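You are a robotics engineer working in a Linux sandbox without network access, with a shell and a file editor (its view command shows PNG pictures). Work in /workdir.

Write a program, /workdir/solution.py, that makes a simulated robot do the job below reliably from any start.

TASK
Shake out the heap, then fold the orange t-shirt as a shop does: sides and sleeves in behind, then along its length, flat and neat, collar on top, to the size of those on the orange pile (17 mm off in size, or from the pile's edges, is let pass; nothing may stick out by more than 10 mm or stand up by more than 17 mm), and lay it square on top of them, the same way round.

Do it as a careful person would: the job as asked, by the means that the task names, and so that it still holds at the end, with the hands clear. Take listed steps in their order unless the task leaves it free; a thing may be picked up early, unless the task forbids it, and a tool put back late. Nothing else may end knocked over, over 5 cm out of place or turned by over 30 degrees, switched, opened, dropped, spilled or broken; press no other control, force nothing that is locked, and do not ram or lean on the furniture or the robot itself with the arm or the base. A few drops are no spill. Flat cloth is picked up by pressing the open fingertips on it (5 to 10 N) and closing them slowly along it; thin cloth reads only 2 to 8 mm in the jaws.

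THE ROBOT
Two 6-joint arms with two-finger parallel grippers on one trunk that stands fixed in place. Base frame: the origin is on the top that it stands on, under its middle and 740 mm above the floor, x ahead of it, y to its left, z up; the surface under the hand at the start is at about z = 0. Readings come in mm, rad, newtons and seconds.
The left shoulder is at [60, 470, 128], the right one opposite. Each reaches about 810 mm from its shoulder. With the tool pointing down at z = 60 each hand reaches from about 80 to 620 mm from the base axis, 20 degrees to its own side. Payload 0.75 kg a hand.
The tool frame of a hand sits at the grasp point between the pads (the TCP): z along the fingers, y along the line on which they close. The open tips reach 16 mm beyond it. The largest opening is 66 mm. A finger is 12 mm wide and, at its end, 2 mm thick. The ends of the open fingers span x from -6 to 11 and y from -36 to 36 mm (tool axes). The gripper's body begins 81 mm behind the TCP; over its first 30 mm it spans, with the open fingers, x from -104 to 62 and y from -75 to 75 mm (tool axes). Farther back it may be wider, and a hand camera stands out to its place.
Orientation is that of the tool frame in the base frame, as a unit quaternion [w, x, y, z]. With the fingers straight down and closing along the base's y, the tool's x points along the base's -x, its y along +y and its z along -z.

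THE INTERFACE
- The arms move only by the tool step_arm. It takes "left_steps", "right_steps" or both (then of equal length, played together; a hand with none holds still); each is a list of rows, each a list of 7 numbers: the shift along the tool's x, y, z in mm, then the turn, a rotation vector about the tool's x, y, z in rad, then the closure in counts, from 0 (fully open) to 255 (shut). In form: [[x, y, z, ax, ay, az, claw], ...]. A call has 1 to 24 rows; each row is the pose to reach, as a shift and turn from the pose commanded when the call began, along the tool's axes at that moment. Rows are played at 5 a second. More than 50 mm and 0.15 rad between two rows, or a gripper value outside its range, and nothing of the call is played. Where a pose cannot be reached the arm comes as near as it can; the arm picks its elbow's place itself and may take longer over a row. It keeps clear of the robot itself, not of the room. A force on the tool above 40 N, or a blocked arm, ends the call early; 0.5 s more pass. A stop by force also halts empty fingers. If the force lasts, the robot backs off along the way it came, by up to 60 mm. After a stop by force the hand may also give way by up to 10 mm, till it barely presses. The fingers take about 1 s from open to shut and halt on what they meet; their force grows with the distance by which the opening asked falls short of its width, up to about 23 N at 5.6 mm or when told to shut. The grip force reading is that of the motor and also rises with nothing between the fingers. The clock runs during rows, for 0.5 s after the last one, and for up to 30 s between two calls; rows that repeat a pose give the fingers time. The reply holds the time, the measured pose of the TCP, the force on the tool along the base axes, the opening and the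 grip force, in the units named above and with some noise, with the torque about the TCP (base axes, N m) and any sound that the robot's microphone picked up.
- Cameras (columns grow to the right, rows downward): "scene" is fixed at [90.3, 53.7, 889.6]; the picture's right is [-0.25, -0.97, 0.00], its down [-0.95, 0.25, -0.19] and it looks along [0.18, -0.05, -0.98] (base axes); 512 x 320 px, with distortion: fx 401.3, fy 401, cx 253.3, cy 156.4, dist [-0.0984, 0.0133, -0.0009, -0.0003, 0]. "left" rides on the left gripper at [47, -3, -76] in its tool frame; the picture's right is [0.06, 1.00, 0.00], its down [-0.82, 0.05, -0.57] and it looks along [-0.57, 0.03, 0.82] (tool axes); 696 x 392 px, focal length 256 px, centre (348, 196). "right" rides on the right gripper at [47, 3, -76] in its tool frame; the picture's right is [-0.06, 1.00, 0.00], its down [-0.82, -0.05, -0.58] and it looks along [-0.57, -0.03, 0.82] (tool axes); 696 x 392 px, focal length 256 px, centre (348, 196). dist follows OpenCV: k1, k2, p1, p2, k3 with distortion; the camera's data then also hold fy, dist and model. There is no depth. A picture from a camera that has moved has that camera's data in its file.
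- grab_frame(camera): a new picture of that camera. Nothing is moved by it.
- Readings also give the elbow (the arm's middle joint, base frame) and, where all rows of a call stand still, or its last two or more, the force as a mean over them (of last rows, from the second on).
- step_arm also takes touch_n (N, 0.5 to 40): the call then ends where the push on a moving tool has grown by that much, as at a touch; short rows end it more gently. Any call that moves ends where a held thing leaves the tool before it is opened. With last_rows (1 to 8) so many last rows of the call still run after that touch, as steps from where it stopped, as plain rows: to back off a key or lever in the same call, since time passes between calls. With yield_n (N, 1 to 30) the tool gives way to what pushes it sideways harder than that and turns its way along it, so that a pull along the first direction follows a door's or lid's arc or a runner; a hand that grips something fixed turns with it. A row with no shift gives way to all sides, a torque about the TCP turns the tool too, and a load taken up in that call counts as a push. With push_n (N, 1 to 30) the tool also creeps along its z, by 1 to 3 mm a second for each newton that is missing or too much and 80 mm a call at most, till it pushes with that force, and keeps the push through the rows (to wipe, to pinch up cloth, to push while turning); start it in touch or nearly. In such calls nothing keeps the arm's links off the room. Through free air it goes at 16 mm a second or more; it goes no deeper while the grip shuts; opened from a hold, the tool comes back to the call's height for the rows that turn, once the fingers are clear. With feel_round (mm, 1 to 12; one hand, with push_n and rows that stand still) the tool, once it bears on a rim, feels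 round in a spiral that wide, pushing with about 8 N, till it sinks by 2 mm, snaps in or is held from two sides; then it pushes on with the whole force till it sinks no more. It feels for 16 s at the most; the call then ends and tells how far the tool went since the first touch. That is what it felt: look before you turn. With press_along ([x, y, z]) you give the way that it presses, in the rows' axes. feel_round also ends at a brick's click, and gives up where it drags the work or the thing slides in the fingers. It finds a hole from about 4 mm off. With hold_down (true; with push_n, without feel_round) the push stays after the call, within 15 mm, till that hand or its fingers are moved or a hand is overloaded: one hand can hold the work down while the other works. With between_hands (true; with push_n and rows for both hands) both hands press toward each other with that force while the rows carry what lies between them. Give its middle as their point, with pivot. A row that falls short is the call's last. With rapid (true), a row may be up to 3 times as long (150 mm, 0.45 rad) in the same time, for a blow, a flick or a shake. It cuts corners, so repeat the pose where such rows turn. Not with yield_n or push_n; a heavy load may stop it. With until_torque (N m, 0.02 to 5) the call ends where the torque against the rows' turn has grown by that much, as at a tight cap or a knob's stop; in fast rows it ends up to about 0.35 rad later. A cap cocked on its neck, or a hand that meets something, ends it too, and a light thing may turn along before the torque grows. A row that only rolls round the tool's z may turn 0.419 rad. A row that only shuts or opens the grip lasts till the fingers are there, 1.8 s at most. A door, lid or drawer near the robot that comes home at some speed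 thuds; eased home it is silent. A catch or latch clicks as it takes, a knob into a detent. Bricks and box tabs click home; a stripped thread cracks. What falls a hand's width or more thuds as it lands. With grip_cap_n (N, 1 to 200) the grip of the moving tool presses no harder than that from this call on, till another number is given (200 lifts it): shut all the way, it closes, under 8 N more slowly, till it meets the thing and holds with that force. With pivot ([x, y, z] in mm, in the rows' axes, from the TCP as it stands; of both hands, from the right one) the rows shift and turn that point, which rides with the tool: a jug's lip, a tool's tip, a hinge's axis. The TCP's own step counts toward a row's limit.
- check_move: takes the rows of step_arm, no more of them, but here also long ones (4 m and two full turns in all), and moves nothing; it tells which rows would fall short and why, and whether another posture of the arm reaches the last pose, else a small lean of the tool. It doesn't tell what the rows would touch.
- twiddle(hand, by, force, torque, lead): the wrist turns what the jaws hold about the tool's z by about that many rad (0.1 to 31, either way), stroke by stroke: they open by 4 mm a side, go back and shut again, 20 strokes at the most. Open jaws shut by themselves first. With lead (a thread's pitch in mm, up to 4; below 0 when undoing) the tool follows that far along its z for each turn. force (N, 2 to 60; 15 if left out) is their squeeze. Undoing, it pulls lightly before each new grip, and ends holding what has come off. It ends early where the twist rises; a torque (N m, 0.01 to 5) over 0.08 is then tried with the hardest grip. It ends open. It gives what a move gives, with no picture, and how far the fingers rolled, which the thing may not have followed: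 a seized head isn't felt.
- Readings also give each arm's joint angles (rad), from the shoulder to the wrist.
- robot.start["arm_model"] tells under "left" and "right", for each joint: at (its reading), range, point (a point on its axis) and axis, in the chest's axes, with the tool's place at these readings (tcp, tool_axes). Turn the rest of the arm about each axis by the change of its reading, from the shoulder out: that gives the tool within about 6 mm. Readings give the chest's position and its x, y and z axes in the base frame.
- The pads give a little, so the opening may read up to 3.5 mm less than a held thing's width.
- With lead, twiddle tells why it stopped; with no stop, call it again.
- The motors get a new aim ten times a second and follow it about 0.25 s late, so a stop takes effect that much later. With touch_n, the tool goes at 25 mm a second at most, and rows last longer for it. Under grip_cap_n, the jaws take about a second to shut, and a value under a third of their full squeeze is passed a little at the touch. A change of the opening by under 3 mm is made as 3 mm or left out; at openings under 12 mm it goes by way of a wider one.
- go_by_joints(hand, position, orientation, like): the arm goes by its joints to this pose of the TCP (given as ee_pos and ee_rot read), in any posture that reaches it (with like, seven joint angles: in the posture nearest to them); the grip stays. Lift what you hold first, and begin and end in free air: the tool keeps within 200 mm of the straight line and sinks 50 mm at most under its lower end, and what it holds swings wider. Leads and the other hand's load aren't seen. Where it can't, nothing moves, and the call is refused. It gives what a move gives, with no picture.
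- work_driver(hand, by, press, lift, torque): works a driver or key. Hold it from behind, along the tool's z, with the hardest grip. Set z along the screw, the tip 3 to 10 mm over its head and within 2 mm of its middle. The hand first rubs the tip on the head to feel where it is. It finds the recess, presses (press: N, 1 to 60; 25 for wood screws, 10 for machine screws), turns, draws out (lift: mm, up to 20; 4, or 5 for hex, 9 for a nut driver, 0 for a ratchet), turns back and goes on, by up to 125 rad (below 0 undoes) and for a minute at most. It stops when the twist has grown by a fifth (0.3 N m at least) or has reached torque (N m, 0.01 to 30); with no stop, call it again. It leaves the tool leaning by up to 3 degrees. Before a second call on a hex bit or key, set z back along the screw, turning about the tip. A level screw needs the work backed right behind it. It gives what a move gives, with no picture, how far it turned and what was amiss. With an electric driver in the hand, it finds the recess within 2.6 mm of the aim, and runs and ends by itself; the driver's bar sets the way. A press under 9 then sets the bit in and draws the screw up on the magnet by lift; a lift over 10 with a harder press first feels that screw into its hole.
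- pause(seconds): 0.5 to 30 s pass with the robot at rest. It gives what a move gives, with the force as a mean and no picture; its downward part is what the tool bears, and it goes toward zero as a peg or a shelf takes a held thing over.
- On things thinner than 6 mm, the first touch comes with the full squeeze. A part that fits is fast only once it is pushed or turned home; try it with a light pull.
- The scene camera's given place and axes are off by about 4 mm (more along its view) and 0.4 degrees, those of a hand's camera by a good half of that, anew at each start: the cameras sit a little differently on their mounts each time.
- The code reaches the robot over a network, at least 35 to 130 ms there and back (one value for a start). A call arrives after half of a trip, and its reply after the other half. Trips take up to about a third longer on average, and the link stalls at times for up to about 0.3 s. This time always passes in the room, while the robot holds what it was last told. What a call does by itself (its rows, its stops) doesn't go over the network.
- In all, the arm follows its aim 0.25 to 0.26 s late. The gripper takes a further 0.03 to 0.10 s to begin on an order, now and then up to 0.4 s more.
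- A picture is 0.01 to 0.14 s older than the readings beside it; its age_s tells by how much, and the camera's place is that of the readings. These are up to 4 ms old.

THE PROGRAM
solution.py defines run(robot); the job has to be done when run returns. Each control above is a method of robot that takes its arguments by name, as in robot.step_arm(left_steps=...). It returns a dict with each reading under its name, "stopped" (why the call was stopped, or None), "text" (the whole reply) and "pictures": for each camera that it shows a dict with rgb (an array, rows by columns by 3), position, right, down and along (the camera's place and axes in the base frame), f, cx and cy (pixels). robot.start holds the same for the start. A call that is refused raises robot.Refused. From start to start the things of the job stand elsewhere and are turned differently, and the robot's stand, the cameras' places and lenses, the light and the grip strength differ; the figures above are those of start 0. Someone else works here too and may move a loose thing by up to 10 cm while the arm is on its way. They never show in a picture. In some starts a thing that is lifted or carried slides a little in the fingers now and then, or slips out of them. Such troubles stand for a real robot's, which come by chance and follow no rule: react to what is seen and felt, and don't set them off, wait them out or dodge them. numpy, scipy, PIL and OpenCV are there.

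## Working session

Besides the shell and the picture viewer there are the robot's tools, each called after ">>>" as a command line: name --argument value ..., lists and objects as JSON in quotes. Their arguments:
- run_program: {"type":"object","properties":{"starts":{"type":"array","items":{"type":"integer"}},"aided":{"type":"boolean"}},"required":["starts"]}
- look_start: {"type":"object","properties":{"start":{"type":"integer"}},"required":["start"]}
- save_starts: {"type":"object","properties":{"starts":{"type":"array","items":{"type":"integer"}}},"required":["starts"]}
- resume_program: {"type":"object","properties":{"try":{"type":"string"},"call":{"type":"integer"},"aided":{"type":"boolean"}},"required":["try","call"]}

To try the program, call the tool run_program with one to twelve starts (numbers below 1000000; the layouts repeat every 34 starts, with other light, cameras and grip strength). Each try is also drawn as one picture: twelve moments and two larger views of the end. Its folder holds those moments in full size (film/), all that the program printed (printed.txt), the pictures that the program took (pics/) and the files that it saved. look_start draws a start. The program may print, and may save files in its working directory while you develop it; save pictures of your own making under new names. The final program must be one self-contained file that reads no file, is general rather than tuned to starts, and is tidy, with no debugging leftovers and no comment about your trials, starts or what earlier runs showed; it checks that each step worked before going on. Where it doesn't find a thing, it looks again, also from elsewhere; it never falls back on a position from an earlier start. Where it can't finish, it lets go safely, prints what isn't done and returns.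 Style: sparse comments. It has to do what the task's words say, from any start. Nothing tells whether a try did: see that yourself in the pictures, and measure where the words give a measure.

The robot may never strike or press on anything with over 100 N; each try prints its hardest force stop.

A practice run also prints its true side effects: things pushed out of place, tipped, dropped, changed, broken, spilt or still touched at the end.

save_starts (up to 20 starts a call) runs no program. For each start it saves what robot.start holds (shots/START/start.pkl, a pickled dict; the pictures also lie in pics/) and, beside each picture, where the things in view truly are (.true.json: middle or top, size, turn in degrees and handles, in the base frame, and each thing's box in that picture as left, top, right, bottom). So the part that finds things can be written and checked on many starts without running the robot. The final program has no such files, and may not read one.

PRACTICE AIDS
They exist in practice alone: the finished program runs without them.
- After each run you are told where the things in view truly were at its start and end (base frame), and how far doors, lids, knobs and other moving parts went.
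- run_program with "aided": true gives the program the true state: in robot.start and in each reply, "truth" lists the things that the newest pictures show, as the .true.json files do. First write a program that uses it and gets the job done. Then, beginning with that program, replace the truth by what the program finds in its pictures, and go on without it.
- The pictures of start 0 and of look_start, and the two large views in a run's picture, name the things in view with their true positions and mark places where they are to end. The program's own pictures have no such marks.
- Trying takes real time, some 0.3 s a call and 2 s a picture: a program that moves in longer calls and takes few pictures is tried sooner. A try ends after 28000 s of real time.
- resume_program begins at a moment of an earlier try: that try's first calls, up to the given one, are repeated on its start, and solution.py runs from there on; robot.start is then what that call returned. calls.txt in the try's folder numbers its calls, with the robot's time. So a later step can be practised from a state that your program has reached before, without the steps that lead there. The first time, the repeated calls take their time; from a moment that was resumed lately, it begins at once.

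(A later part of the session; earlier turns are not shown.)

```bash
cd /workdir; cat g/f_job.py
```

```text
def line_sites(hem, seam, u):
    return {"right": Site(hem, u, pitch=0.1, width=50, skew=0.2), "left": Site(seam, -u, pitch=0.1, width=50, skew=0.2)}


def flap_sites(hem, cuff, v):
    return {"right": Site(hem, -v, 1), "left": Site(cuff, -v, -1)}


def hem_sites(far, near, u):
    return {"right": Site(far, u, 1, -0.3, width=48, lean=0.1), "left": Site(near, u, -1, -0.3, width=48, lean=0.1)}


class Job(Hands):
    """The steps of the task. Left and right are swapped if need be, so that the pile always lies to the right."""

    def overhead(self, h, point, yaw=None):
        yaw = -SIDE[h] * math.pi / 2 if yaw is None else yaw
        P = self.aim(h, xyz(point, 330), tool(yaw, -0.3), OPEN)
        self.travel({h: P}, {h: P, "n": 2})
        return Picture(self.picture(h))

    def survey(self):
        self.park()
        pictures = [Picture(self.picture("scene"))]
        pile = spot_pile(pictures)
        for x, h in itertools.product((120, 330), HANDS):
            if not pile:
                pictures.append(self.overhead(h, vec(x, 230 * SIDE[h])))
                self.park()
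                pile = spot_pile(pictures)
        if seen(pile, "the pile").origin[1] > 0:
            self.mirror()
            pile = Frame(pile.origin * (1, -1), -pile.yaw)
        self.scene = Picture(self.picture("scene"))
        self.room.limit, self.room.wall = find_limit(self.scene) or find_limit(self.overhead("left", vec(350, 150), 0)) or (560, True)
        self.find_pile(pile)
        log("room", self.room.limit, self.room.wall, "mirrored", self.flip[1] < 0)  # DEBUG

    def find_pile(self, guess):
        above = self.overhead("right", guess.origin)
        pile = toward_collar(above, fit_pile(above, seen(spot_pile([above]), "the pile"))[0])
        self.room.pile = pile
        self.park()
        fitted, share = fit_pile(Picture(self.picture("scene")), pile)
        if share > 0.5 and norm(fitted.origin - pile.origin) < 60:
            self.room.pile = fitted
        log("pile hand", pile.origin.round(), round(pile.yaw, 3), "scene", fitted.origin.round(), round(fitted.yaw, 3), round(share, 2))  # DEBUG
        return share > 0.5

    def cost(self, F, cloth, *pairs, weight=1.0):
        """How badly the frames F suit cloth at these (s, t) and these pairs of ways, given in their axes."""
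        room, total = self.room, 0
        for s, t in cloth:
            P = F.at(s, t)
            total += 0.5 * (15 - room.free(P)).clip(0) + 0.5 * (12 - room.off_board(P)).clip(0)
            total += 10 * (1 - np.mean([self.scene.at(P + by, 0, "seen") for by in (30 * X, -30 * X, 30 * Y, -30 * Y)], 0))
        for pair in pairs:
            ways = {h: w.ways(3, 5) if isinstance(w, Site) else w for h, w in pair.items()}
            total += weight * room.strain(ways, F, via=()).min((-1, -2))
        return total

    def plan(self):
        """Chooses where the shirt is laid down after each of its three hangs."""
        def across(lean, *tips):
            return {h: leanings(vec(*tip), swung(tool(-SIDE[h] * math.pi / 2, 0.3), X, lean)) for h, tip in zip(HANDS, tips)}

        far_half = [HEM, CUFF, SEAM, COLLAR]
        line = line_sites(vec(91, 0), vec(91, 412), Y)
        self.shaken_at = self.room.place(lambda F: self.cost(
            F, [(105, 20), (160, 90), (40, 90), (0, -10)], across(0, (248, 230, 160), (248, -230, 160)),
            {"right": Site(vec(60, 95), heading(0.34), 1)}) + 0.15 * self.cost(F, [(-176, 140), (-200, 250)]), vec(215, -47), 0.35)
        self.spread_at = self.room.place(lambda F: self.cost(
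            F, far_half + [COLLAR * (1, -1), CUFF * (1, -1), HEM * (1, -1), (100, -154), (0, 0), (345, -255)], line,
            across(0, (-250, 330, 14), (-143, -30, 20))) + self.cost(
            F, [], across(0.9, (270, 300, 470), (270, 0, 450)), weight=0.12), vec(300, -45), 0)
        self.folded_at = self.room.place(lambda F: self.cost(
            F, far_half + [(s, -92) for s in (0, 100, 415, 450)] + [(0, 0)], flap_sites(vec(154, 17), CUFF[::-1], X),
            hem_sites(vec(73, 0), vec(-73, 0), Y), across(0.4, (-92, 430, 12), (-92, -15, 12))) + self.cost(
            F, [], across(0.6, (245, 400, 350), (245, 15, 350)), line, weight=0.2) + 0.5 * np.min(
            [self.drag_cost(F, drag) for drag in (110, 190)], 0), vec(290, -75), 0)

    def stack_sites(self, far, near, u):
        """The grips at the ends of the fold, shared out so that the hands uncross on their way to the pile."""
        hands = HANDS if wrap(self.room.pile.yaw - angle_of(-u)) > 0 else HANDS[::-1]
        return {h: Site(p, u, facing, 0.45, width=VAR["width"], lean=VAR["lean"], skew=0.3) for h, p, facing in zip(hands, (far, near), (-1, 1))}

    def drag_cost(self, F, drag):
        fold, hem = 200 - drag, 335 - drag
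        ends = {h: leanings(vec(-73 * SIDE[h], hem, 30), edge_tool(math.pi / 2, -SIDE[h], 0, -0.3), 0.3) for h in HANDS}
        stack = self.stack_sites(vec(73, fold), vec(-73, fold), Y)
        return self.cost(F, [(fold - 30, t) for t in (-92, 0, 92)], ends, stack)

    def look(self, z=4.0, hands=HANDS):
        """The map and outline of the shirt; a hand's camera adds what the scene camera cannot show."""
        self.park(hands)
        view = Map([Picture(self.picture("scene"))], z, self.room.pile)
        outline = view.outline(vec(280, 60), 460)
        for h in hands[::-1]:
            if outline is None:
                hidden = vec(330, 150 * SIDE[h])[None]
            else:
                hidden = outline[~np.all([view.shows(outline + 9 * d) for d in (X, Y, -X, -Y)], 0)]
            if outline is None or (len(hidden) > 25 and len(hands) == 2):
                point = hidden[len(hidden) // 2]
                h = "left" if point[1] > 0 else "right"
                log("    hidden", point.round())  # DEBUG
                view.add(self.overhead(h, np.minimum(point, (self.room.limit - 110, 999))), point)
                outline = view.outline(vec(280, 60), 460)
        return view, seen(outline, "the shirt")

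    def farthest_out(self, F, t, *stations):
        """The hands' distance from the frame's axis, cut down to what the wall or the table's end allows."""
        end = min(self.room.limit + (-35 if self.room.wall else 25), 630)
        return min(t, *((end - F.at(s, 0)[0]) / F.v[0] for s in stations))

    def shake_out(self):
        """Lifts the heap by its farthest ends, shakes it and lays it down; the left hand keeps its end."""
        view, outline = self.look(8)
        tag("heap")  # DEBUG
        ends, sites = sorted(farthest_ends(outline), key=lambda p: -p[1]), {}
        for h, p, q in zip(HANDS, ends, ends[::-1]):
            middle = corner(view, p)
            inward = unit(unit(middle - p) + unit(q - p))
            sites[h] = Site(middle - 18 * inward, inward, pitch=0.3, depth=18, skew=0.7)
        self.grab(view, sites, 70)
        F = self.shaken_at

        def pair(centre, apart, z):
            return {h: self.aim(h, xyz(centre + SIDE[h] * apart / 2 * F.u, z), tool(F.yaw - 1.5 * SIDE[h], 0.6)) for h in HANDS}

        middle, top = np.mean(ends, 0), F.at(34, 103)
        forward = np.clip(200 - middle[0], 0, 150) * X
        self.move({h: self.aim(h, self.cmd[h].tip + xyz(forward, 60), self.cmd[h].R) for h in HANDS},
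                  pair((middle + forward + top) / 2, max(300, norm(ends[0] - ends[1])), 260), pair(top, 400, 400), pair(top, 460, 410))
        self.shake((0, 0, -70), (0, 0, 0), (0, 0, -70))
        self.move(*[pair(F.at(0, t), 460, z) for t, z in ((-15, 350), (-5, 315), (136, 216), (248, 160))])
        self.holding.discard("right")
        self.move({"right": self.cmd["right"].but(grip=OPEN, by=xyz(-3 * F.u, 3))})

    def spread(self):
        """Takes the hem's corner under the held cuff, shakes the shirt between the two and lays it out flat."""
        view, outline = self.look(hands=("right",))
        tag("dropped")  # DEBUG
        s, t = self.shaken_at.of(outline)
        tip = outline[np.argmax(0.5 * s - t)]
        n = turned(unit(corner(view, tip, 60) - tip), math.pi / 4)
        hem, out = seen(view.edge(tip - 45 * left_of(n) + 30 * n, -n, 30, 70), "the hem")
        side = seen(view.rim(hem - 14 * out, -left_of(out), 90), "the hem's corner")
        self.grab(view, {"right": Site(side + 14 * out + 16 * left_of(out), -out, 1)}, 40)
        F = self.spread_at

        def hang(s, hem, cuff, lean=0.0, pitch=0.3, apart=312):
            span = math.sqrt(apart**2 - norm(vec(*hem) - cuff) ** 2)
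            return {"right": self.aim("right", xyz(F.at(s, hem[0]), hem[1]), swung(edge_tool(F.yaw + math.pi / 2, 1, 0.5 + pitch), F.v, lean)),
                    "left": self.aim("left", xyz(F.at(s + span, cuff[0]), cuff[1]), swung(tool(F.yaw - math.pi / 2, pitch), F.v, lean))}

        self.move(hang(0, (-60, 220), (60, 260), apart=295), hang(-45, (20, 505), (20, 419), pitch=0.5))
        self.shake(*[xyz(k * 50 * F.v, -10) for k in (-1, 1, -1, 1)], *[(0, 0, z) for z in (0, -90, 0, -90)])
        far, tilt = self.farthest_out(F, 270, 0, 305), VAR["tilt"]
        z, rise = 425 + 150 * tilt, 312 * math.sin(0.27 - tilt)
        self.move(hang(0, (far, z), (far, z + rise), 0.5), *[
            hang(0, (far - (far + 143) * k**0.85, (z - 20) * (1 - k) + 14), (far - (far + 235) * k**0.85, (z - 20 + rise) * (1 - k) + 14),
                 0.5 * (1 - k), 0.3 * (1 - k), 312 - 8 * k) for k in np.linspace(0.1, 1, 7)])
        self.release({"right": -F.u, "left": unit(F.u - 0.5 * F.v)}, 26)

    def flat_shirt(self, guess):
        """Looks at the shirt laid out. Gives its map, outline, a frame on its far side and the collar's far point."""
        view, outline = self.look()
        F, fit = fit_shirt(view, guess)
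        tag("flat")  # DEBUG
        log("fit", round(fit, 2), F.origin.round(), round(F.yaw, 2))  # DEBUG
        if fit < 0.55:
            raise Failed("the shirt does not lie spread out")
        side, out = seen(view.edge(F.at(120, 100), F.v, 85, 110), "the shirt's side")
        G = Frame(side, angle_of(out))
        return view, outline, G, collar_point(outline, G, -103)

    def turn_over(self, view, G, collar):
        """Lifts the shirt by the line of the first fold and lays it on its other face, the side and sleeve on top."""
        inside = -G.of(collar)[1]
        t = 33 - inside if 88 < inside < 120 else -70
        hem, seam = (seen(view.rim(G.at(s, t), k * G.u, 220), "the shirt's end") for s, k in ((0, -1), (180, 1)))
        log("line", round(t), "collar", round(inside), "length", round(norm(hem - seam)))  # DEBUG
        self.grab(view, line_sites(hem, seam, G.u), 40)
        F, apart = self.folded_at, self.stretch(415)

        def line(s, t, z, lean):
            return {h: self.aim(h, xyz(F.at(s + apart * (h == "left"), t), z), swung(tool(F.yaw - SIDE[h] * math.pi / 2, 0.3), F.v, lean))
                    for h in HANDS}

        self.move(line(-10, 60, 400, 0))
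        self.shake((0, 0, -70), (0, 0, 0), (0, 0, -70))
        far = self.farthest_out(F, 245, 0, 400)
        self.move(line(15, far - 5, 370, 0.3), line(15, far, 335, 0.3),
                  *[line(15, far - (far + 77) * k**0.85, 320 * (1 - k) + 26, 0.3 + 0.2 * k) for k in np.linspace(0.1, 1, 6)])
        self.settle({h: xyz(self.cmd[h].tip[:2] - 15 * F.v, 9) for h in HANDS})
        self.release({h: SIDE[h] * F.u for h in HANDS}, 34)

    def first_fold(self):
        """Turns the shirt over until it lies face down with its near side folded in."""
        view, outline, G, collar = self.flat_shirt(self.spread_at)
        log("neckline", round(neckline(view, collar, G), 4))  # DEBUG
        for _ in range(4):
            self.turn_over(view, G, collar)
            view, outline, G, collar = self.flat_shirt(self.folded_at)
            front, inside = neckline(view, collar, G), -G.of(collar)[1]
            log("neckline", round(front, 4), "collar", round(inside))  # DEBUG
            if front < 0.011:
                return view, outline
        raise Failed("the shirt does not come to lie face down")

    def second_fold(self, view, outline):
        """Folds the far side and sleeve in. Gives a frame on the middle line of the strip."""
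        near, out = seen(view.edge(self.folded_at.at(205, -30), -self.folded_at.v, 160, 130), "the first fold")
        F = Frame(near, angle_of(-out))
        cuff = outline[np.argmax(F.of(outline)[1])]
        hem = seen(view.edge(F.at(-100, 190), -F.u, 30, 170), "the hem")
        side = seen(view.edge(hem[0] + 60 * F.u, F.v, 45, 130), "the shirt's side")
        sites = flap_sites(meet(hem, side) + 17 * F.u, cuff - 2 * F.v, F.v)
        log("hem corner", round(F.of(sites["right"].edge)[1]), "cuff", round(F.of(cuff)[1]))  # DEBUG
        grips = self.grab(view, sites, 25)
        starts, ends = {h: edge - depth * F.v for h, (edge, depth) in grips.items()}, {}
        for h, taken_up in (("right", 26), ("left", 36)):
            ends[h] = grips[h][0] - (2 * (F.of(sites[h].edge)[1] - WIDTH) - taken_up) * F.v

        def arc(h, a):
            z = 16 + 10 * a / math.pi + 0.8 * (norm(ends[h] - starts[h]) / 2 - 10) * math.sin(a)
            return self.aim(h, xyz(starts[h] + (ends[h] - starts[h]) * (1 - math.cos(a)) / 2, z),
                            edge_tool(F.yaw + math.pi, -SIDE[h], 0.15 - 0.7 * a / math.pi, 0.1))

        self.move(*[{h: arc(h, a) for h in HANDS} for a in np.linspace(0.13, 0.93, 7) * math.pi])
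        self.settle({"right": xyz(ends["right"], 12), "left": xyz(ends["left"], 22)})
        self.release({h: -F.v for h in HANDS}, 32, 30)
        return Frame(F.at(0, WIDTH / 2), F.yaw)

    def measure(self, F, half, z):
        """Looks at the folded shirt round F. Gives its map, a frame in the middle of its right end, its length and width."""
        view, outline = self.look(z)
        far, near = (seen(view.edge(F.origin, k * F.v, half, 150), "a side of the shirt") for k in (1, -1))
        middle = (far[0] + near[0]) / 2, unit(far[1] - near[1])
        end = seen(view.edge(middle[0], -left_of(middle[1]), 60, 300), "the end of the shirt")
        F = Frame(meet(end, middle), angle_of(middle[1]))
        return view, F, F.of(outline)[0].max(), (far[0] - near[0]) @ F.v

    def corners(self, view, F, inset):
        """The points of the right end that lie `inset` from the far and the near side."""
        sides = (seen(view.edge(F.at(45, 0), k * F.v, 25, 150), "a side of the shirt")[0] - k * inset * F.v for k in (1, -1))
        return [seen(view.rim(p, -F.u, 90), "a corner of the shirt") for p in sides]

    def third_fold(self, F):
        """Draws the strip within reach by its hem and folds that up toward the collar."""
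        view, F, length, width = self.measure(F, 150, 7)
        tag("strip")  # DEBUG
        log("strip", round(length), round(width))  # DEBUG
        drag = min(range(90, 251, 20), key=lambda d: self.drag_cost(Frame(F.origin[None], vec(F.yaw)), d)[0])
        grips = self.grab(view, hem_sites(*self.corners(view, F, 19), F.u))

        def hem_at(s, z, lean):
            return {h: self.aim(h, xyz(grips[h][0] - 3 * SIDE[h] * F.v + s * F.u, z), edge_tool(F.yaw + math.pi / 2, -SIDE[h], lean, -0.3))
                    for h in HANDS}

        back = 105 - drag
        self.move(hem_at(min(back + 60, 30), 110, 0.2), hem_at(back, 180, 0.2), hem_at(back - 15, 150, 0.2))
        view = Map([Picture(self.picture("scene"))], 8)
        tag("dragged")  # DEBUG
        tops = [F.of(p)[0] for p in (view.rim(F.at(length - drag - 70, t), F.u, 150) for t in range(-70, 71, 5)) if p is not None]
        collar = max(tops) if len(tops) > 12 else length - drag
        log("drag", drag, "moved", round(length - collar), len(tops))  # DEBUG
        end, fold = collar - (2 * LENGTH - length + 64), collar - LENGTH
        self.move(hem_at(fold - 60, 150, 0.1), *[hem_at(fold + (end - fold) * math.sin(a), 34 + (end - fold - 12) * math.cos(a), -0.5 * math.sin(a))
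                                                for a in (0, 0.35, 0.7, 1.05, 1.35)])
        self.settle({h: P.tip for h, P in hem_at(end, 30, 0).items()})
        self.release({h: F.u for h in HANDS}, 34, 26)
        return Frame(F.at(collar - LENGTH / 2, 0), F.yaw)

    def sight(self, poses):
        """Holds the empty hands over these poses on the pile; gives the pile as each hand's camera places it."""
        self.hover({h: P.but(grip=OPEN) for h, P in poses.items()}, 34)
        found = {h: fit_pile(Picture(self.picture(h)), self.room.pile, P.tip[:2])[0] for h, P in poses.items()}
        self.rise(poses)
        shifts = {h: found[h].at(*self.room.pile.of(P.tip[:2])) - P.tip[:2] for h, P in poses.items()}
        log("    sight", {h: (poses[h].tip.round().tolist(), shifts[h].round().tolist(), round(found[h].yaw, 3)) for h in poses})  # DEBUG
        return shifts

    def landing(self, places, facings):
        """Finds poses to lay the shirt down with, as near the pile's fold as both hands get, and tries them empty.

        Gives them, each hand's offset there, and by how much they fall short across and along the pile."""
        room, pile, ways, starts = self.room, self.room.pile, {}, {}
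        skew, pitch, lean = (a.ravel() for a in np.meshgrid((-0.25, 0, 0.25), np.arange(-0.4, 1.25, 0.2), (-0.3, 0, 0.3, 0.55)))
        for h, p in places.items():
            ways[h] = (np.tile(xyz(p, PILE_TOP + 12), (len(skew), 1)), edge_tool(pile.yaw + skew, facings[h], lean, pitch),
                       20 * abs(skew) + 8 * abs(pitch - 0.45) + 10 * abs(lean - 0.55))
            starts[h] = leanings(xyz(p + 225 * pile.v, 250), edge_tool(pile.yaw, facings[h], 0, 0.6), 0.3, 0.9)
        s, t = (a.ravel() for a in np.meshgrid((-120, -90, -60, -35, 0, 35, 60, 90, 120), (0, *range(40, 181, 20))))
        shifted, via = Frame(pile.at(s, t) - pile.origin, 0 * s), [xyz(-20 * pile.v, 15), xyz(70 * pile.v, 90)]
        cost = room.strain(ways, shifted, via).min((-1, -2)) + 0.5 * room.strain(starts, shifted, ()).min((-1, -2))
        cost += 0.12 * t + 18 * (t > 0) + 0.2 * abs(s) + (s != 0) * (28 + (10 - room.free(pile.at(s + 95 * np.sign(s), t - 110))).clip(0))
        for _ in range(4):
            k = cost.argmin()
            log("landing short", s[k], t[k], "cost", round(cost[k]))  # DEBUG
            poses = room.best({h: (tips + xyz(shifted.origin[k], 0), R, c) for h, (tips, R, c) in ways.items()}, via=via)
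            try:
                return poses, self.sight(poses), (s[k], t[k])
            except Failed:
                self.rise(HANDS)
                cost[(abs(s) <= abs(s[k])) & (t <= t[k] + 20)] = np.inf
        raise Failed("the hands do not reach the pile together")

    def transfer(self, F):
        """Lifts the folded shirt by its fold with both hands and lays it face up on the pile."""
        self.find_pile(self.room.pile)
        view, F, length, width = self.measure(F, 60, 15)
        tag("stack")  # DEBUG
        log("stack", round(length), round(width))  # DEBUG
        pile, sites = self.room.pile, self.stack_sites(*self.corners(view, F, VAR["inset"]), F.u)
        across = {h: F.of(s.edge)[1] for h, s in sites.items()}
        ends, shifts, short = self.landing({h: pile.at(across[h], FOLD + 22) for h in sites}, {h: -s.facing for h, s in sites.items()})
        self.park()
        grips = self.grab(view, sites, 45)
        starts = {h: self.cmd[h] for h in sites}
        for h, (edge, depth) in grips.items():
            slid = (edge - self.offset[h] - sites[h].edge) @ F.v
            ends[h] = ends[h].but(by=xyz(shifts[h] + (depth - 22) * pile.v + (slid + np.sign(across[h])) * pile.u, 0))
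        hang = length - np.mean([depth for _, depth in grips.values()])
        self.move(*[{h: self.aim(h, xyz(grips[h][0] + s * F.u, z), P.R) for h, P in starts.items()} for s, z in ((60, 140), (125, 225), (140, 310))])
        drop = hang - 12 - (PILE_TOP if short[1] > 60 else 0)

        def laying(k, z):
            return {h: self.aim(h, P.tip + xyz((hang + VAR["run"]) * (1 - k**0.8) * pile.v, z), P.R) for h, P in ends.items()}

        self.move(*self.swing(self.cmd, laying(0, 248)))
        snap(self, "hung")  # DEBUG
        self.move(laying(0, drop + 8))
        self.settle({h: self.cmd[h].tip for h in HANDS})
        self.move(*[laying(k, drop * (1 - k) + 6 * k) for k in np.linspace(0.06, 0.96, 10)])
        self.settle({h: P.tip for h, P in ends.items()})
        snap(self, "landed", *HANDS)  # DEBUG
        self.laid = True
        self.release({h: -pile.v for h in HANDS}, 40, 24)
        return short, length, width

    def swing(self, start, end):
        """Legs that carry and turn the two hands together, as if they held a stick."""
        (a, p), (b, q) = (((P["left"].tip + P["right"].tip) / 2, (P["left"].tip - P["right"].tip)[:2] / 2) for P in (start, end))
        turn, legs = wrap(angle_of(q) - angle_of(p)), []
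        for k in (0.2, 0.4, 0.6, 0.8):
            half = unit(turned(p, k * turn)) * (norm(p) + k * (norm(q) - norm(p)))
            legs.append({h: self.aim(h, a + k * (b - a) + SIDE[h] * xyz(half, 0), start[h].toward(end[h], k).R) for h in HANDS})
        return legs + [end]

    def pull(self, edge, by):
        """Takes the shirt on the pile by the middle of an edge and draws it along, low, with one hand."""
        n = -unit(by)
        via = [xyz(by, 0), xyz(by / 2, 0), (0, 0, 110)]
        site = min((Site(edge, n, facing, width=56, lean=0.3, z=PILE_TOP) for facing in (1, -1)),
                   key=lambda s: self.room.strain({"right": s.ways()}, via=via).min())
        pose = self.room.best({"right": site.ways()}, via=via)["right"]
        self.offset["right"] = self.sight({"right": pose.but(by=xyz(by, 0))})["right"]
        edge, depth = self.grab(None, {"right": site}, 25)["right"]
        end = xyz(edge + depth * n + by, PILE_TOP + 12)
        self.move({"right": self.aim("right", end + xyz(8 * n, 10), self.cmd["right"].R), "n": int(norm(by) / 25) + 1})
        self.settle({"right": end})
        snap(self, "pulled", "right")  # DEBUG
        self.release({"right": -n}, 40, 24)

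    def square_up(self, short, length, width):
        pile, (s, t) = self.room.pile, short
        self.park()
        snap(self, "laid")  # DEBUG
        if t:
            self.overhead("right", pile.origin)  # DEBUG
            self.pull(pile.at(s, FOLD + t), -t * pile.v)
        if s:
            self.overhead("right", pile.origin)  # DEBUG
            self.pull(pile.at(s - np.sign(s) * width / 2, 0), -s * pile.u)
        self.overhead("right", pile.origin)
        self.park()
        snap(self, "end")  # DEBUG

    def put_down(self):
        """Lays whatever the hands hold on the table and clears them away."""
        hands = [h for h in self.holding if self.opening(h) >= 1.2]
        self.holding = set()
        if hands and not self.laid:
            centre = np.mean([self.cmd[h].tip[:2] for h in hands], 0)
            for t, z in ((120, None), (-60, 30)):
                by = self.folded_at.at(190, t) - centre - (110 * Y if hands == ["right"] else 0)
                self.go({h: self.aim(h, xyz(self.cmd[h].tip[:2] + by, z or max(self.cmd[h].tip[2], 300)), self.cmd[h].R) for h in hands})
                centre = centre + by
        self.go({**{h: self.cmd[h].but(grip=OPEN) for h in HANDS}, "n": 3},
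                {h: self.aim(h, xyz(self.cmd[h].tip, max(self.cmd[h].tip[2], 150)), self.cmd[h].R, OPEN) for h in HANDS})
        with contextlib.suppress(Failed):
            self.park()


def run(robot):
    job = Job(robot)
    begin(robot, job)  # DEBUG
    try:
        job.survey()
        job.plan()
    except Failed as trouble:
        print(f"Nothing is done: {trouble}.")
        return
    for _ in range(VAR["rounds"]):
        try:
            job.shake_out()
            job.spread()
            strip = job.second_fold(*job.first_fold())
            job.square_up(*job.transfer(job.third_fold(strip)))
            return
        except (Failed, robot.Refused) as trouble:
            print(f"Trouble: {trouble}.")
            log("TROUBLE", trouble)  # DEBUG
            job.put_down()
            if job.now["time"] > 100:  # DEBUG
                break  # DEBUG
            if job.laid:
                break
    print("Not done: the shirt does not lie neatly folded on the pile.")
```

```bash
cd /workdir; cat g/z_debug.py g/z_variants.txt tools/build.py tools/fake3.py tools/glib.py; cat tools/stackv.py tools/endv.py tools/grid.py tools/after.py; cat /tmp/r.py; nproc
```

```text
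import json
import time

T0 = time.time()
VAR = {"tilt": 0.1, "width": 58, "lean": 0.3, "inset": 19, "run": 15, "rounds": 2}
VARIANTS = []
JOB = []


def log(*a):
    with open("log.txt", "a") as f:
        print(*a, file=f)


def tag(name):
    log("==", name, JOB[1])


def snap(job, name, *cams):
    job.picture("scene")
    tag(name)
    for cam in cams:
        job.picture(cam)


def begin(robot, job):
    JOB[:] = job, 0
    picture = job.picture

    def counted(camera):
        JOB[1] += camera == "scene"
        return picture(camera)
    job.picture = counted
    if VARIANTS:
        seed = int(np.asarray(robot.start["pictures"]["scene"]["position"]).dot([7, 13, 29]))
        VAR.update(VARIANTS[IDS.get(seed, seed) % len(VARIANTS)])
    log("VAR", VAR)


def trace(arms, rows, options):
    n = arms.now
    s = f"[t={n['time']:.1f} r={time.time()-T0:.0f}] {len(rows)}r {[k for k in options] or ''}"
    for h in rows[0]:
        w = rows[-1][h].tip
        s += f" | {h[0]} {np.round(w).astype(int).tolist()} e{np.round(arms.tip(h)-w).astype(int).tolist()} op {arms.opening(h)} F{np.round(arms.force(h)).astype(int).tolist()}"
    log(s.replace(", ", ","))
    at = [{h: r.get(h, arms.cmd[h]) for h in HANDS} for r in rows]
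    P = {h: (np.array([r[h].tip for r in at]), np.array([r[h].R for r in at])) for h in HANDS}
    m = {h: arms.room.margin(h, *P[h]) for h in rows[0]}
    m["gap"] = gap(*P.values())
    for k, v in m.items():
        if v.min() < 2:
            log("    TIGHT", k, round(v.min()), "row", v.argmin(), [at[v.argmin()][h].tip.round().tolist() for h in HANDS if k in (h, "gap")])
    for line in n["text"].split("\n"):
        if line and not line.startswith(("left_", "right_", "time", "chest", "left joints", "right joints")):
            log("    !", line)
    for t in n.get("truth") or []:
        if t["name"] == "orange t-shirt":
            log("    truth", str((np.array(t["own_corners"] + [t["neck"]]) * arms.flip).astype(int).tolist()).replace(" ", ""), "open", t["lies_open"], "top", t["top_z"])
    rec = {k: v for k, v in n.items() if k not in ("pictures", "text")}
    rec["cmd"] = {h: [arms.cmd[h].tip.tolist(), arms.cmd[h].R.tolist(), arms.cmd[h].grip] for h in HANDS}
    with open("data.jsonl", "a") as f:
        f.write(json.dumps(rec, default=lambda o: np.asarray(o).tolist()) + "\n")


IDS = {}
VARIANTS = [{'tilt': 0.1, 'run': 10}, {'tilt': 0.3, 'run': 35}, {'tilt': 0.5, 'run': 10}, {'tilt': 0.3, 'run': 10}, {'tilt': 0.1, 'run': 35}, {'tilt': 0.3, 'run': 10}, {'tilt': 0.5, 'run': 35}, {'tilt': 0.1, 'run': 35}, {'tilt': 0.3, 'run': 10}, {'tilt': 0.5, 'run': 35}, {'tilt': 0.1, 'run': 10}, {'tilt': 0.3, 'run': 35}]
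IDS = {24845: 0, 28501: 1, 26472: 2, 29401: 3, 23978: 4, 30415: 5, 29461: 6, 29937: 7, 26104: 8, 32716: 9, 27762: 10, 30774: 11}
import glob,sys,re
def source(debug=True):
    parts=[open(f).read() for f in sorted(glob.glob('/workdir/g/[a-y]_*.py'))]
    s=''.join(parts)
    if debug: return s+open('/workdir/g/z_debug.py').read()+(open('/workdir/g/z_variants.txt').read() if len(glob.glob('/workdir/g/z_variants.txt')) else '')
    return ''.join(l for l in s.splitlines(True) if '# DEBUG' not in l)
if __name__=='__main__':
    open('/workdir/solution.py','w').write(source('final' not in sys.argv))
# kinematic stand-in with drawn pictures, to catch crashes and unreachable poses before a real try
import sys,pickle,json,numpy as np,os,cv2,types,time,traceback,io,contextlib
sys.path.insert(0,'/workdir/tools')
from scipy.spatial.transform import Rotation as Ro
import build,glib
CAM={'left':([47,-3,-76],[.06,1,0],[-.82,.05,-.57],[-.57,.03,.82]),'right':([47,3,-76],[-.06,1,0],[-.82,-.05,-.58],[-.57,-.03,.82])}
PILES={2:(20,-252,-3),8:(-40,-235,0),23:(-40,-250,0),24:(-96,-222,18),25:(-85,-200,0),26:(33,-202,-6),27:(-70,-235,-5)}
OR=(190,110,55)
class Fake:
    class Refused(Exception):pass
    def __init__(s,n,S):
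        s.S=S;s.start=pickle.load(open(f'/workdir/shots/{n}/start.pkl','rb'));T=glib.truth(n)
        s.r=dict(s.start);s.t=0;s.c={};s.path=[];s.cloth=[];s.hook=None;s.cpu=0
        for h in('left','right'):
            w,x,y,z=s.r[h+'_ee_rot'];s.c[h]=(np.array(s.r[h+'_ee_pos']),Ro.from_quat([x,y,z,w]).as_matrix())
        p=[t for t in T if t['name'].startswith('folded') and t['centre'][2]>30]
        x,y,a=(*p[0]['centre'][:2],p[0]['yaw']+90) if p else PILES[n%34]
        s.pile=S.Frame((x,y),np.radians(a))
        s.limit,s.wall=S.find_limit(S.Picture(glib.cam(f'/workdir/shots/{n}/pics/000_scene.png')))
        K=np.array(T[0]['own_corners'])[2:,:2];c=K.mean(0);d=(K[0]-c)*1.04;e=S.left_of(d)*.75
        s.cloth=[np.array([c+d,c+.5*d+.7*e,c+e,c-.5*d+.7*e,c-d,c-.5*d-.7*e,c-e,c+.5*d-.7*e])];s.lines=[]
    def step_arm(s,left_steps=None,right_steps=None,**o):
        r=dict(s.r);r['text']='';n=0;r['stopped']=None
        json.dumps([left_steps,right_steps,o])
        for h,st in(('left',left_steps),('right',right_steps)):
            if not st:continue
            n=len(st);assert n<=24
            p,R=s.c[h];pp,pR=p,R;k=3 if o.get('rapid') else 1
            for row in st:
                q=p+R@row[:3];Q=R@Ro.from_rotvec(row[3:6]).as_matrix()
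                assert np.linalg.norm(q-pp)<=50*k and Ro.from_matrix(pR.T@Q).magnitude()<=.15*k and 0<=row[6]<=255
                pp,pR=q,Q
            floor=50 if s.S.depth_in((q+16*Q[:,2])[:2],s.pile.origin,s.pile.yaw,(229,189))>0 else 0
            if 'push_n' in o:
                way=Q@o.get('press_along',np.array([0,0,1.]));q=q+way*(floor+16*-Q[2,2]-9-q[2])/way[2]
            s.c[h]=(q,Q);w=max(3,66*(1-row[6]/255));low=q[2]+16*Q[2,2]-w/2*abs(Q[2,1])+3-floor
            x,y,z,ww=Ro.from_matrix(Q).as_quat();r[h+'_ee_pos']=np.round(q+[0,0,3-min(low,0)],1).tolist();r[h+'_ee_rot']=[ww,x,y,z];r[h+'_opening']=round(w,1)
            r[h+'_force']=[0,0,3.5-min(low,0)]
        s.t+=n*.2+.6;r['time']=s.t;r['text']='time';s.r=r;return r
    def grab_frame(s,camera):
        t0=time.process_time()
        if s.hook:s.hook(camera)
        s.t+=.12;c=dict(s.start['pictures'][camera]);S=s.S
        if camera!='scene':
            Q=s.c[camera][1];o,a,b,d=map(np.array,CAM[camera]);c.update(position=np.array(s.r[camera+'_ee_pos'])+Q@o,right=Q@a,down=Q@b,along=Q@d)
        H,W=c['rgb'].shape[:2];uv=np.stack(np.meshgrid(np.arange(W),np.arange(H)),-1).reshape(-1,1,2).astype(float)
        K=np.array([[c['f'],0,c['cx']],[0,c.get('fy',c['f']),c['cy']],[0,0,1]])
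        nn=cv2.undistortPoints(uv,K,None if c.get('dist') is None else np.array(c['dist'],float)).reshape(H,W,2)
        D=nn[...,:1]*np.array(c['right'])+nn[...,1:]*np.array(c['down'])+np.array(c['along']);e=np.array(c['position'])
        on=lambda z:(e+D*((z-e[2])/np.minimum(D[...,2],-1e-3))[...,None])[...,:2]
        im=np.zeros((H,W,3),np.uint8);im[:]=(140,138,128);P=on(0)
        im[P[...,0]>s.limit-(6 if s.wall else 0)]=(100,99,92)
        if s.wall: im[P[...,0]>s.limit+6]=(135,133,124)
        im[S.depth_in(on(8),s.pile.origin,s.pile.yaw,S.BOARD)>0]=(60,90,125)
        m=np.zeros((2000,2000),np.uint8)
        for poly in s.cloth: cv2.fillPoly(m,[np.round(poly+1000).astype(np.int32)],255)
        for l in s.lines: cv2.polylines(m,[np.round(l+1000).astype(np.int32)],False,160,4)
        m=cv2.remap(m,np.clip(on(5)+1000,0,1999).astype(np.float32),None,cv2.INTER_LINEAR)
        im[m>100]=(np.array(OR)*(m[m>100,None]/255)).astype(np.uint8)
        for z in (19,30,41): im[S.depth_in(on(z),s.pile.origin,s.pile.yaw,S.PILE)>0]=OR
        P=on(50);im[(abs(S.norm(P-s.pile.at(0,115))-55)<3)&(S.depth_in(P,s.pile.origin,s.pile.yaw,S.PILE)>0)]=(150,85,42)
        c['rgb']=im;s.cpu+=time.process_time()-t0
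        return {'pictures':{camera:c}}
def dry(n):
    d=f'/tmp/fk/{n}';os.makedirs(d,exist_ok=True);os.chdir(d)
    for f in('log.txt','data.jsonl'):open(f,'w').close()
    S=types.ModuleType('S');exec(compile(build.source(),'all','exec'),S.__dict__);S.VAR['rounds']=1
    f=Fake(n,S);J=S.Job
    half=np.array([S.HEM,S.ARMPIT,S.CUFF_LOW,S.CUFF,S.SEAM,S.COLLAR,S.NAPE]);whole=np.r_[half,half[::-1]*[1,-1]]
    def draw(job,F,P,lines=()):
        f.cloth=[F.at(*np.array(P,float).T)*job.flip[:2]];f.lines=[F.at(*np.array(l).T)*job.flip[:2] for l in lines]
    def after(name,fn):
        old=getattr(J,name)
        def new(job,*a):
            r=old(job,*a);fn(job,r);return r
        setattr(J,name,new)
    after('shake_out',lambda j,r:draw(j,j.shaken_at,[(105,54),(-176,154),(-200,280),(230,280),(200,220),(175,250)]))
    after('spread',lambda j,r:draw(j,j.spread_at,whole))
    after('turn_over',lambda j,r:draw(j,j.folded_at,whole.clip((0,-92),999)))
    def strip(j,r):
        draw(j,j.folded_at,whole.clip((0,-92),(999,92)))
        def hook(cam):
            if cam=='scene' and j.holding:
                F=j.folded_at;drag=90-F.of(j.cmd['left'].tip[:2])[0]
                draw(j,S.Frame(F.at(-drag,0),F.yaw),whole.clip((150,-92),(999,92)));f.drag=drag;f.hook=None
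        f.hook=hook
    after('second_fold',strip)
    after('third_fold',lambda j,r:draw(j,S.Frame(j.folded_at.at(-f.drag,0),j.folded_at.yaw),whole.clip((205,-92),(999,92))))
    def gone(j,r): f.cloth=[]
    after('transfer',gone)
    t=time.process_time();out=io.StringIO()
    try:
        with contextlib.redirect_stdout(out): S.run(f)
    except Exception: out.write(traceback.format_exc()[-700:])
    L=open('log.txt').read().split('\n');tg='';res=[]
    for l in L:
        if l.startswith('=='):tg=l[3:].rsplit(' ',1)[0]
        if 'TIGHT' in l: res.append(tg+':'+l[9:])
    pl=' '.join(l.strip()[6:].replace('cost ','c') for l in L if 'place' in l)
    return f"{n} t={f.t:.0f} cpu={time.process_time()-t-f.cpu:.1f} lim {f.limit:.0f} pile {f.pile.origin.round()} {pl} {[l for l in L if l.startswith(('landing','drag','    hidden'))]} strains {[int(l.split()[-1]) for l in L if 'strain' in l]}\n"+''.join('      '+r+'\n' for r in res)+out.getvalue()
if __name__=='__main__':
    from multiprocessing import Pool
    ns=[int(a) for a in sys.argv[1:]] or list(range(34))
    with Pool(min(len(ns),os.cpu_count())) as p:
        for r in p.imap(dry,ns): print(r,end='')
import sys,glob,json,numpy as np,cv2,types
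sys.path.insert(0,'/workdir/tools')
from mont import mont
def build():
    S=types.ModuleType('S'); exec(compile(''.join(open(f).read() for f in sorted(glob.glob('/workdir/g/[a-y]_*.py'))),'all','exec'),S.__dict__); S.log=lambda *a:None; return S
def cam(p,mirror=False):
    c=json.load(open(p.replace('.png','.json')))
    for k in ('position','right','down','along'): c[k]=np.array(c[k],float)*([1,-1,1] if mirror else 1)
    c['rgb']=cv2.imread(p)[...,::-1].copy(); return c
SHOTS=sorted(int(d.split('/')[-1]) for d in glob.glob('/workdir/shots/*'))
def truth(n): return json.load(open(f'/workdir/shots/{n}/pics/000_scene.true.json'))['things']
def tagged(d):
    L=open(d+'/log.txt').read().split('\n');tags=['start']+[l[3:].strip() for l in L if l.startswith('==')]
    return dict(zip(tags,sorted(glob.glob(d+'/pics/*_scene.png'))))
def tags(d):
    """[(tag, scene picture path, last truth line)] of a run in the new log format"""
    L=open(d+'/log.txt').read().split('\n');fs=sorted(glob.glob(d+'/pics/*_scene.png'));out=[];tr=''
    for i,l in enumerate(L):
        if l.startswith('    truth'): tr=l
        if l.startswith('=='):
            t,n=l[3:].rsplit(' ',1);out.append((t,fs[int(n)],tr))
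    return out
def runs(pat): return sorted([d for g in pat.split(',') for d in glob.glob('/workdir/runs/'+g)],key=lambda d:(d.split('/')[-1][:3],int(d.split('start')[-1])))
def mirrored(d): return 'mirrored True' in open(d+'/log.txt').read()
def data(d): return [json.loads(l) for l in open(d+'/data.jsonl')]
import sys; sys.path.insert(0,'/workdir/tools')
from mont import mont; import glib,cv2,glob,numpy as np,re
from endv import view,S
ims=[];lab=[]
for d in glib.runs(sys.argv[1]):
    x=[x for x in glib.tags(d) if x[0]==sys.argv[2]]
    if not x: continue
    _,f,tr=x[-1];K=np.array(eval(tr.split()[1]),float);c=glib.cam(f,glib.mirrored(d))
    V=S.Map([S.Picture(c)],12);cen=K[2:4,:2].mean(0)
    P=S.patch(cen,170,1.5);m=(V.at(P)>0).astype(np.uint8)
    n,l=cv2.connectedComponents(m);m=l==l[113,113]
    (cx,cy),(w,h),a=cv2.minAreaRect(P[m].astype(np.float32));cen=np.array([cx,cy])
    yaw=max(np.radians(a)+np.arange(4)*np.pi/2,key=lambda y:S.heading(y)@(K[4,:2]-cen));F=S.Frame(cen,yaw)
    s,t=F.of(P[m]);ks,kt=F.of(K[:,:2])
    print(d[-7:],'L',round(np.ptp(t)),'W',round(np.ptp(s)),'hem short of top',(t.max()-kt[:2]).round(),'hem s',ks[:2].round(),'nape',round(t.max()-kt[4]),round(ks[4]),'top',tr.split()[-1])
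    ims.append(view(c,F,15,160,0.7));lab.append(d.split('start')[-1])
mont(ims,int(sys.argv[3]),'/workdir/view/a.png',lab)
import sys; sys.path.insert(0,'/workdir/tools')
from mont import mont; import glib,cv2,glob,numpy as np
S=glib.build()
# endv.py pat tags cols: pictures in the true pile's frame (collar up), at z
def pile(d,which=-1):
    P=[t for r in glib.data(d) for t in (r.get('truth') or []) if t['name'].startswith('folded') and t['centre'][2]>30]
    p=P[which];return S.Frame(p['centre'][:2],np.radians(p['yaw']+90))
def view(c,F,z,r=190,res=1.0,box=True):
    k=np.arange(r,-r,-res);T,Sx=np.meshgrid(k,k,indexing='ij');P=F.at(Sx,T)
    uv=S.project(c,np.concatenate([P,np.full(P.shape[:-1]+(1,),z)],-1)).astype(np.float32)
    im=cv2.remap(c['rgb'][...,::-1].copy(),uv,None,cv2.INTER_CUBIC)
    if box:
        for (a,b),col in (((94.5,114.5),(0,255,0)),):
            cv2.rectangle(im,(int((r-a)/res),int((r-b)/res)),(int((r+a)/res),int((r+b)/res)),col,1)
    return im
if __name__=='__main__':
    ims=[];lab=[]
    for d in glib.runs(sys.argv[1]):
        T=glib.tags(d)
        if not any(x[0]=='laid' for x in T): continue
        F=pile(d);n=d.split('start')[-1]
        for t in sys.argv[2].split(','):
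            if t=='over':
                f=sorted(glob.glob(d+'/pics/*_'+('left' if glib.mirrored(d) else 'right')+'.png'))[-1];tr=T[-1][2]
            else:
                x=[x for x in T if x[0]==t]
                if not x: continue
                _,f,tr=x[-1]
            ims.append(view(glib.cam(f),F,65));lab.append(n+' '+t+' '+tr.split('top ')[-1])
    mont(ims,int(sys.argv[3]),'/workdir/view/a.png',lab)
import sys; sys.path.insert(0,'/workdir/tools')
from geo import *; from mont import mont; import glib
# grid.py '016_*' 'tag,tag#1,tag#-1' x0 x1 y0 y1 res cols [z]: tagged scene pictures, in the mirrored world
want=sys.argv[2].split(','); a=[float(v) for v in sys.argv[3:]];ims=[];lab=[]
for d in glib.runs(sys.argv[1]):
    T=glib.tags(d)
    for t in want:
        t,_,n=t.partition('#');ks=[x for x in T if x[0]==t]
        if ks and len(ks)>int(n or 0):
            _,f,tr=ks[int(n or 0)];c=glib.cam(f,glib.mirrored(d))
            ims.append(top(c,c['rgb'][...,::-1].copy(),a[6] if len(a)>6 else 0,*a[:5])); lab.append(d.split('start')[-1]+' '+t+' '+tr.split('top ')[-1])
mont(ims,int(a[5]),'/workdir/view/a.png',lab)
import sys; sys.path.insert(0,'/workdir/tools')
from mont import mont; import glib,cv2,glob
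# after.py pat tag k0,k1,.. cols scale: the k-th pictures after a tagged scene picture
ims=[];lab=[]
for d in glib.runs(sys.argv[1]):
    fs=sorted(glob.glob(d+'/pics/*.png'));x=[x for x in glib.tags(d) if x[0]==sys.argv[2]]
    if not x: continue
    i=fs.index(x[-1][1])
    for k in map(int,sys.argv[3].split(',')):
        if i+k<len(fs): ims.append(cv2.resize(cv2.imread(fs[i+k]),(696,392)));lab.append(d.split('start')[-1]+' '+fs[i+k].split('/')[-1])
mont(ims,int(sys.argv[4]),'/workdir/view/a.png',lab,float(sys.argv[5]))
import sys;sys.path.insert(0,'/workdir/tools')
import glib,numpy as np,fake3,math
S=glib.build();vec=S.vec;xyz=S.xyz
for n in range(34):
    T=glib.truth(n);p=[t for t in T if t['name'].startswith('folded') and t['centre'][2]>30]
    x,y,a=(*p[0]['centre'][:2],p[0]['yaw']+90) if p else fake3.PILES[n]
    if y>0:y,a=-y,-a
    pile=S.Frame((x,y),np.radians(a));room=S.Room();room.pile=pile;room.limit=900
    sg=1 if pile.u[1]>0 else -1
    def ways(t,z,s,skews,pitches,leans,wp):
        sk,pi,le=(a.ravel() for a in np.meshgrid(skews,pitches,leans));W={}
        for h in S.HANDS:
            k=S.SIDE[h]*sg
            W[h]=(np.tile(xyz(pile.at(k*72+s*sg,t),z),(len(sk),1)),S.edge_tool(pile.yaw+np.pi+sk,-k,le,pi),20*abs(sk)+wp*abs(pi-.45)+5*abs(le-.6))
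        return W
    out=[]
    for s in range(0,200,15):
        e=room.strain(ways(50,64,s,(-.2,0,.2),np.arange(.25,1.1,.1),(0.0,.3,.55,.8),20),via=[xyz(65*pile.v,15)]).min()
        if e<45:break
    W=ways(50,64,s,(-.2,0,.2),np.arange(.25,1.1,.1),(0.0,.3,.55,.8),20);st=room.strain(W,via=[xyz(65*pile.v,15)]);i,j=np.unravel_index(st.argmin(),st.shape)
    pp=[round(float(a.ravel()[k]),2) for k in(i,j) for a in np.meshgrid((-.2,0,.2),np.arange(.25,1.1,.1),(0.0,.3,.55,.8))]
    for t in range(-100,60,10):
        W=ways(t,215,s,(-.5,-.25,0,.25,.5),np.arange(-.2,1.3,.15),np.arange(0,1.5,.2),8)
        m=[room.margin(h,*W[h][:2]).max() for h in S.HANDS]
        c=room.strain(W,via=()).min()
        if c<45:break
    print(n,pile.origin.round(),round(a),'s',s,'end',round(e),pp,'short',t+100,'start',round(c),np.round(m))
2
```

```bash
cd /workdir; for d in runs/016_*; do echo "$d: $(grep -E '^(VAR|fit|neckline|line|hem corner|strip|drag|stack|TROUBLE)' $d/log.txt | sed 's/VAR.*tilt.: \(...\).*/tilt \1/' | tr '\n' ';')"; done; cat tools/geo.py tools/mont.py
```

```text
runs/016_start35: tilt 0.1;fit 0.86 [267. -97.] 0.12;neckline 0.0;line -74 collar 107 length 406;fit 0.86 [273. -86.] 0.08;neckline 0.0 collar 121;hem corner 233 cuff 307;strip 429 185;drag 190 moved 190 27;stack 221 207;TROUBLE the fingers did not get the cloth;
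runs/016_start36: tilt 0.3;fit 0.82 [ 270. -168.] -0.2;neckline 0.034;line -82 collar 115 length 404;fit 0.89 [248. -85.] 0.02;neckline 0.0 collar 117;hem corner 235 cuff 318;strip 433 192;drag 90 moved 101 14;stack 231 199;
runs/016_start37: tilt 0.3;fit 0.86 [284. -86.] 0.16;neckline 0.0559;line -63 collar 96 length 407;fit 0.86 [278. -53.] -0.11;neckline 0.004 collar 116;hem corner 251 cuff 316;strip 435 177;drag 110 moved 117 29;stack 221 186;TROUBLE an arm did not get where it should;
runs/016_start38: tilt 0.1;fit 0.77 [241. -95.] 0.0;neckline 0.0332;line -70 collar 124 length 394;fit 0.92 [182. -86.] 0.24;neckline 0.0046 collar 113;hem corner 242 cuff 324;strip 437 181;drag 130 moved 136 15;stack 211 197;
runs/016_start39: tilt 0.1;fit 0.84 [285. -87.] 0.15;neckline 0.0111;line -62 collar 95 length 401;fit 0.86 [275. -66.] -0.03;neckline 0.0481 collar 106;line -73 collar 106 length 406;fit 0.8 [283. -67.] 0.08;neckline 0.0 collar 114;hem corner 249 cuff 274;strip 432 191;drag 170 moved 173 27;stack 221 207;
runs/016_start41: tilt 0.5;TROUBLE an arm did not get where it should;fit 0.56 [234. -44.] -0.05;neckline 0.0;line -70 collar 72 length 308;TROUBLE an arm did not get where it should;
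runs/016_start45: tilt 0.5;fit 0.64 [ 256. -102.] -0.53;neckline 0.0487;line -70 collar 132 length 367;fit 0.82 [212. -86.] -0.3;neckline 0.0061 collar 124;hem corner 205 cuff 320;strip 427 192;drag 130 moved 128 29;stack 223 208;TROUBLE an arm did not get where it should;
runs/016_start46: tilt 0.3;fit 0.85 [ 256. -104.] 0.03;neckline 0.0;line -72 collar 105 length 405;fit 0.87 [274. -83.] 0.06;neckline 0.0 collar 101;hem corner 235 cuff 318;strip 430 188;drag 190 moved 189 29;stack 218 193;
runs/016_start58: tilt 0.3;fit 0.72 [ 171. -146.] -0.06;neckline 0.0301;line -70 collar 74 length 408;fit 0.81 [177. -71.] 0.39;neckline 0.0 collar 126;hem corner 233 cuff 274;strip 427 180;drag 150 moved 166 13;TROUBLE an arm did not get where it should;
runs/016_start64: tilt 0.3;fit 0.8 [ 229. -153.] -0.09;neckline 0.0;line -70 collar 73 length 400;fit 0.8 [261. -85.] -0.03;neckline 0.0 collar 125;hem corner 222 cuff 303;strip 420 185;drag 170 moved 160 29;stack 224 201;
runs/016_start67: tilt 0.5;fit 0.9 [ 188. -165.] -0.19;neckline 0.0304;line -62 collar 95 length 408;fit 0.88 [216. -64.] 0.01;neckline 0.0 collar 115;hem corner 226 cuff 306;strip 430 188;drag 90 moved 93 27;stack 220 203;TROUBLE the shirt slipped out of a hand;
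runs/016_start68: tilt 0.1;fit 0.74 [257. -86.] 0.02;neckline 0.0504;line -71 collar 104 length 402;fit 0.89 [276. -84.] -0.02;neckline 0.0081 collar 122;hem corner 239 cuff 327;strip 436 187;drag 110 moved 106 29;stack 222 190;
import numpy as np,cv2,json,pickle
def project(c,P):
    P=np.asarray(P,float)-np.asarray(c['position'])
    x=P@np.asarray(c['right']);y=P@np.asarray(c['down']);z=P@np.asarray(c['along'])
    z=np.where(z<1,np.nan,z)
    x=x/z;y=y/z
    if 'dist' in c and c['dist'] is not None:
        k1,k2,p1,p2,k3=c['dist'];r2=x*x+y*y
        g=1+k1*r2+k2*r2*r2+k3*r2**3
        g=np.where(r2>1.8,np.nan,g)
        x,y=x*g+2*p1*x*y+p2*(r2+2*x*x),y*g+p1*(r2+2*y*y)+2*p2*x*y
    return np.stack([c['f']*x+c['cx'],c.get('fy',c['f'])*y+c['cy']],-1)
def top(c,rgb,z=0,x0=-350,x1=750,y0=-800,y1=800,res=2.5,grid=True):
    xs=np.arange(x1,x0,-res);ys=np.arange(y1,y0,-res)
    X,Y=np.meshgrid(xs,ys,indexing='ij')
    uv=np.nan_to_num(project(c,np.stack([X,Y,np.full_like(X,z)],-1)),nan=-99).astype(np.float32)
    im=cv2.remap(rgb,uv[...,0],uv[...,1],cv2.INTER_CUBIC)
    if grid:
        for x in range(int(np.ceil(x0/100))*100,int(x1),100):
            for y in range(int(np.ceil(y0/100))*100,int(y1),100):
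                cv2.circle(im,(int((y1-y)/res),int((x1-x)/res)),2 if x==0 or y==0 else 1,(0,255,0),-1)
    return im
def load(p):
    c=json.load(open(p.replace('.png','.json')));return c,cv2.imread(p)
import cv2,numpy as np,sys
def mont(ims,cols,out,labels=None,scale=1):
    ims=[cv2.resize(i,None,fx=scale,fy=scale,interpolation=cv2.INTER_AREA if scale<1 else cv2.INTER_CUBIC) if scale!=1 else i.copy() for i in ims]
    h=max(i.shape[0] for i in ims);w=max(i.shape[1] for i in ims)
    rows=(len(ims)+cols-1)//cols
    M=np.zeros((rows*h,cols*w,3),np.uint8)
    for k,i in enumerate(ims):
        if labels: cv2.putText(i,str(labels[k]),(4,14),0,0.45,(0,255,255),1,cv2.LINE_AA)
        M[k//cols*h:k//cols*h+i.shape[0],k%cols*w:k%cols*w+i.shape[1]]=i
    cv2.imwrite(out,M)
if __name__=='__main__':
    out=sys.argv[1];cols=int(sys.argv[2]);sc=float(sys.argv[3]);fs=sys.argv[4:]
    mont([cv2.imread(f) for f in fs],cols,out,['/'.join(f.split('/')[-3:]).replace('pics/','') for f in fs],sc)
```

```bash
cd /workdir; python3 tools/grid.py '016_*' 'flat,flat#1,flat#2' 0 600 -220 480 2.0 6; python3 -c "
import cv2;print(cv2.imread('view/a.png').shape)"
```

```text
(1200, 2100, 3)
```

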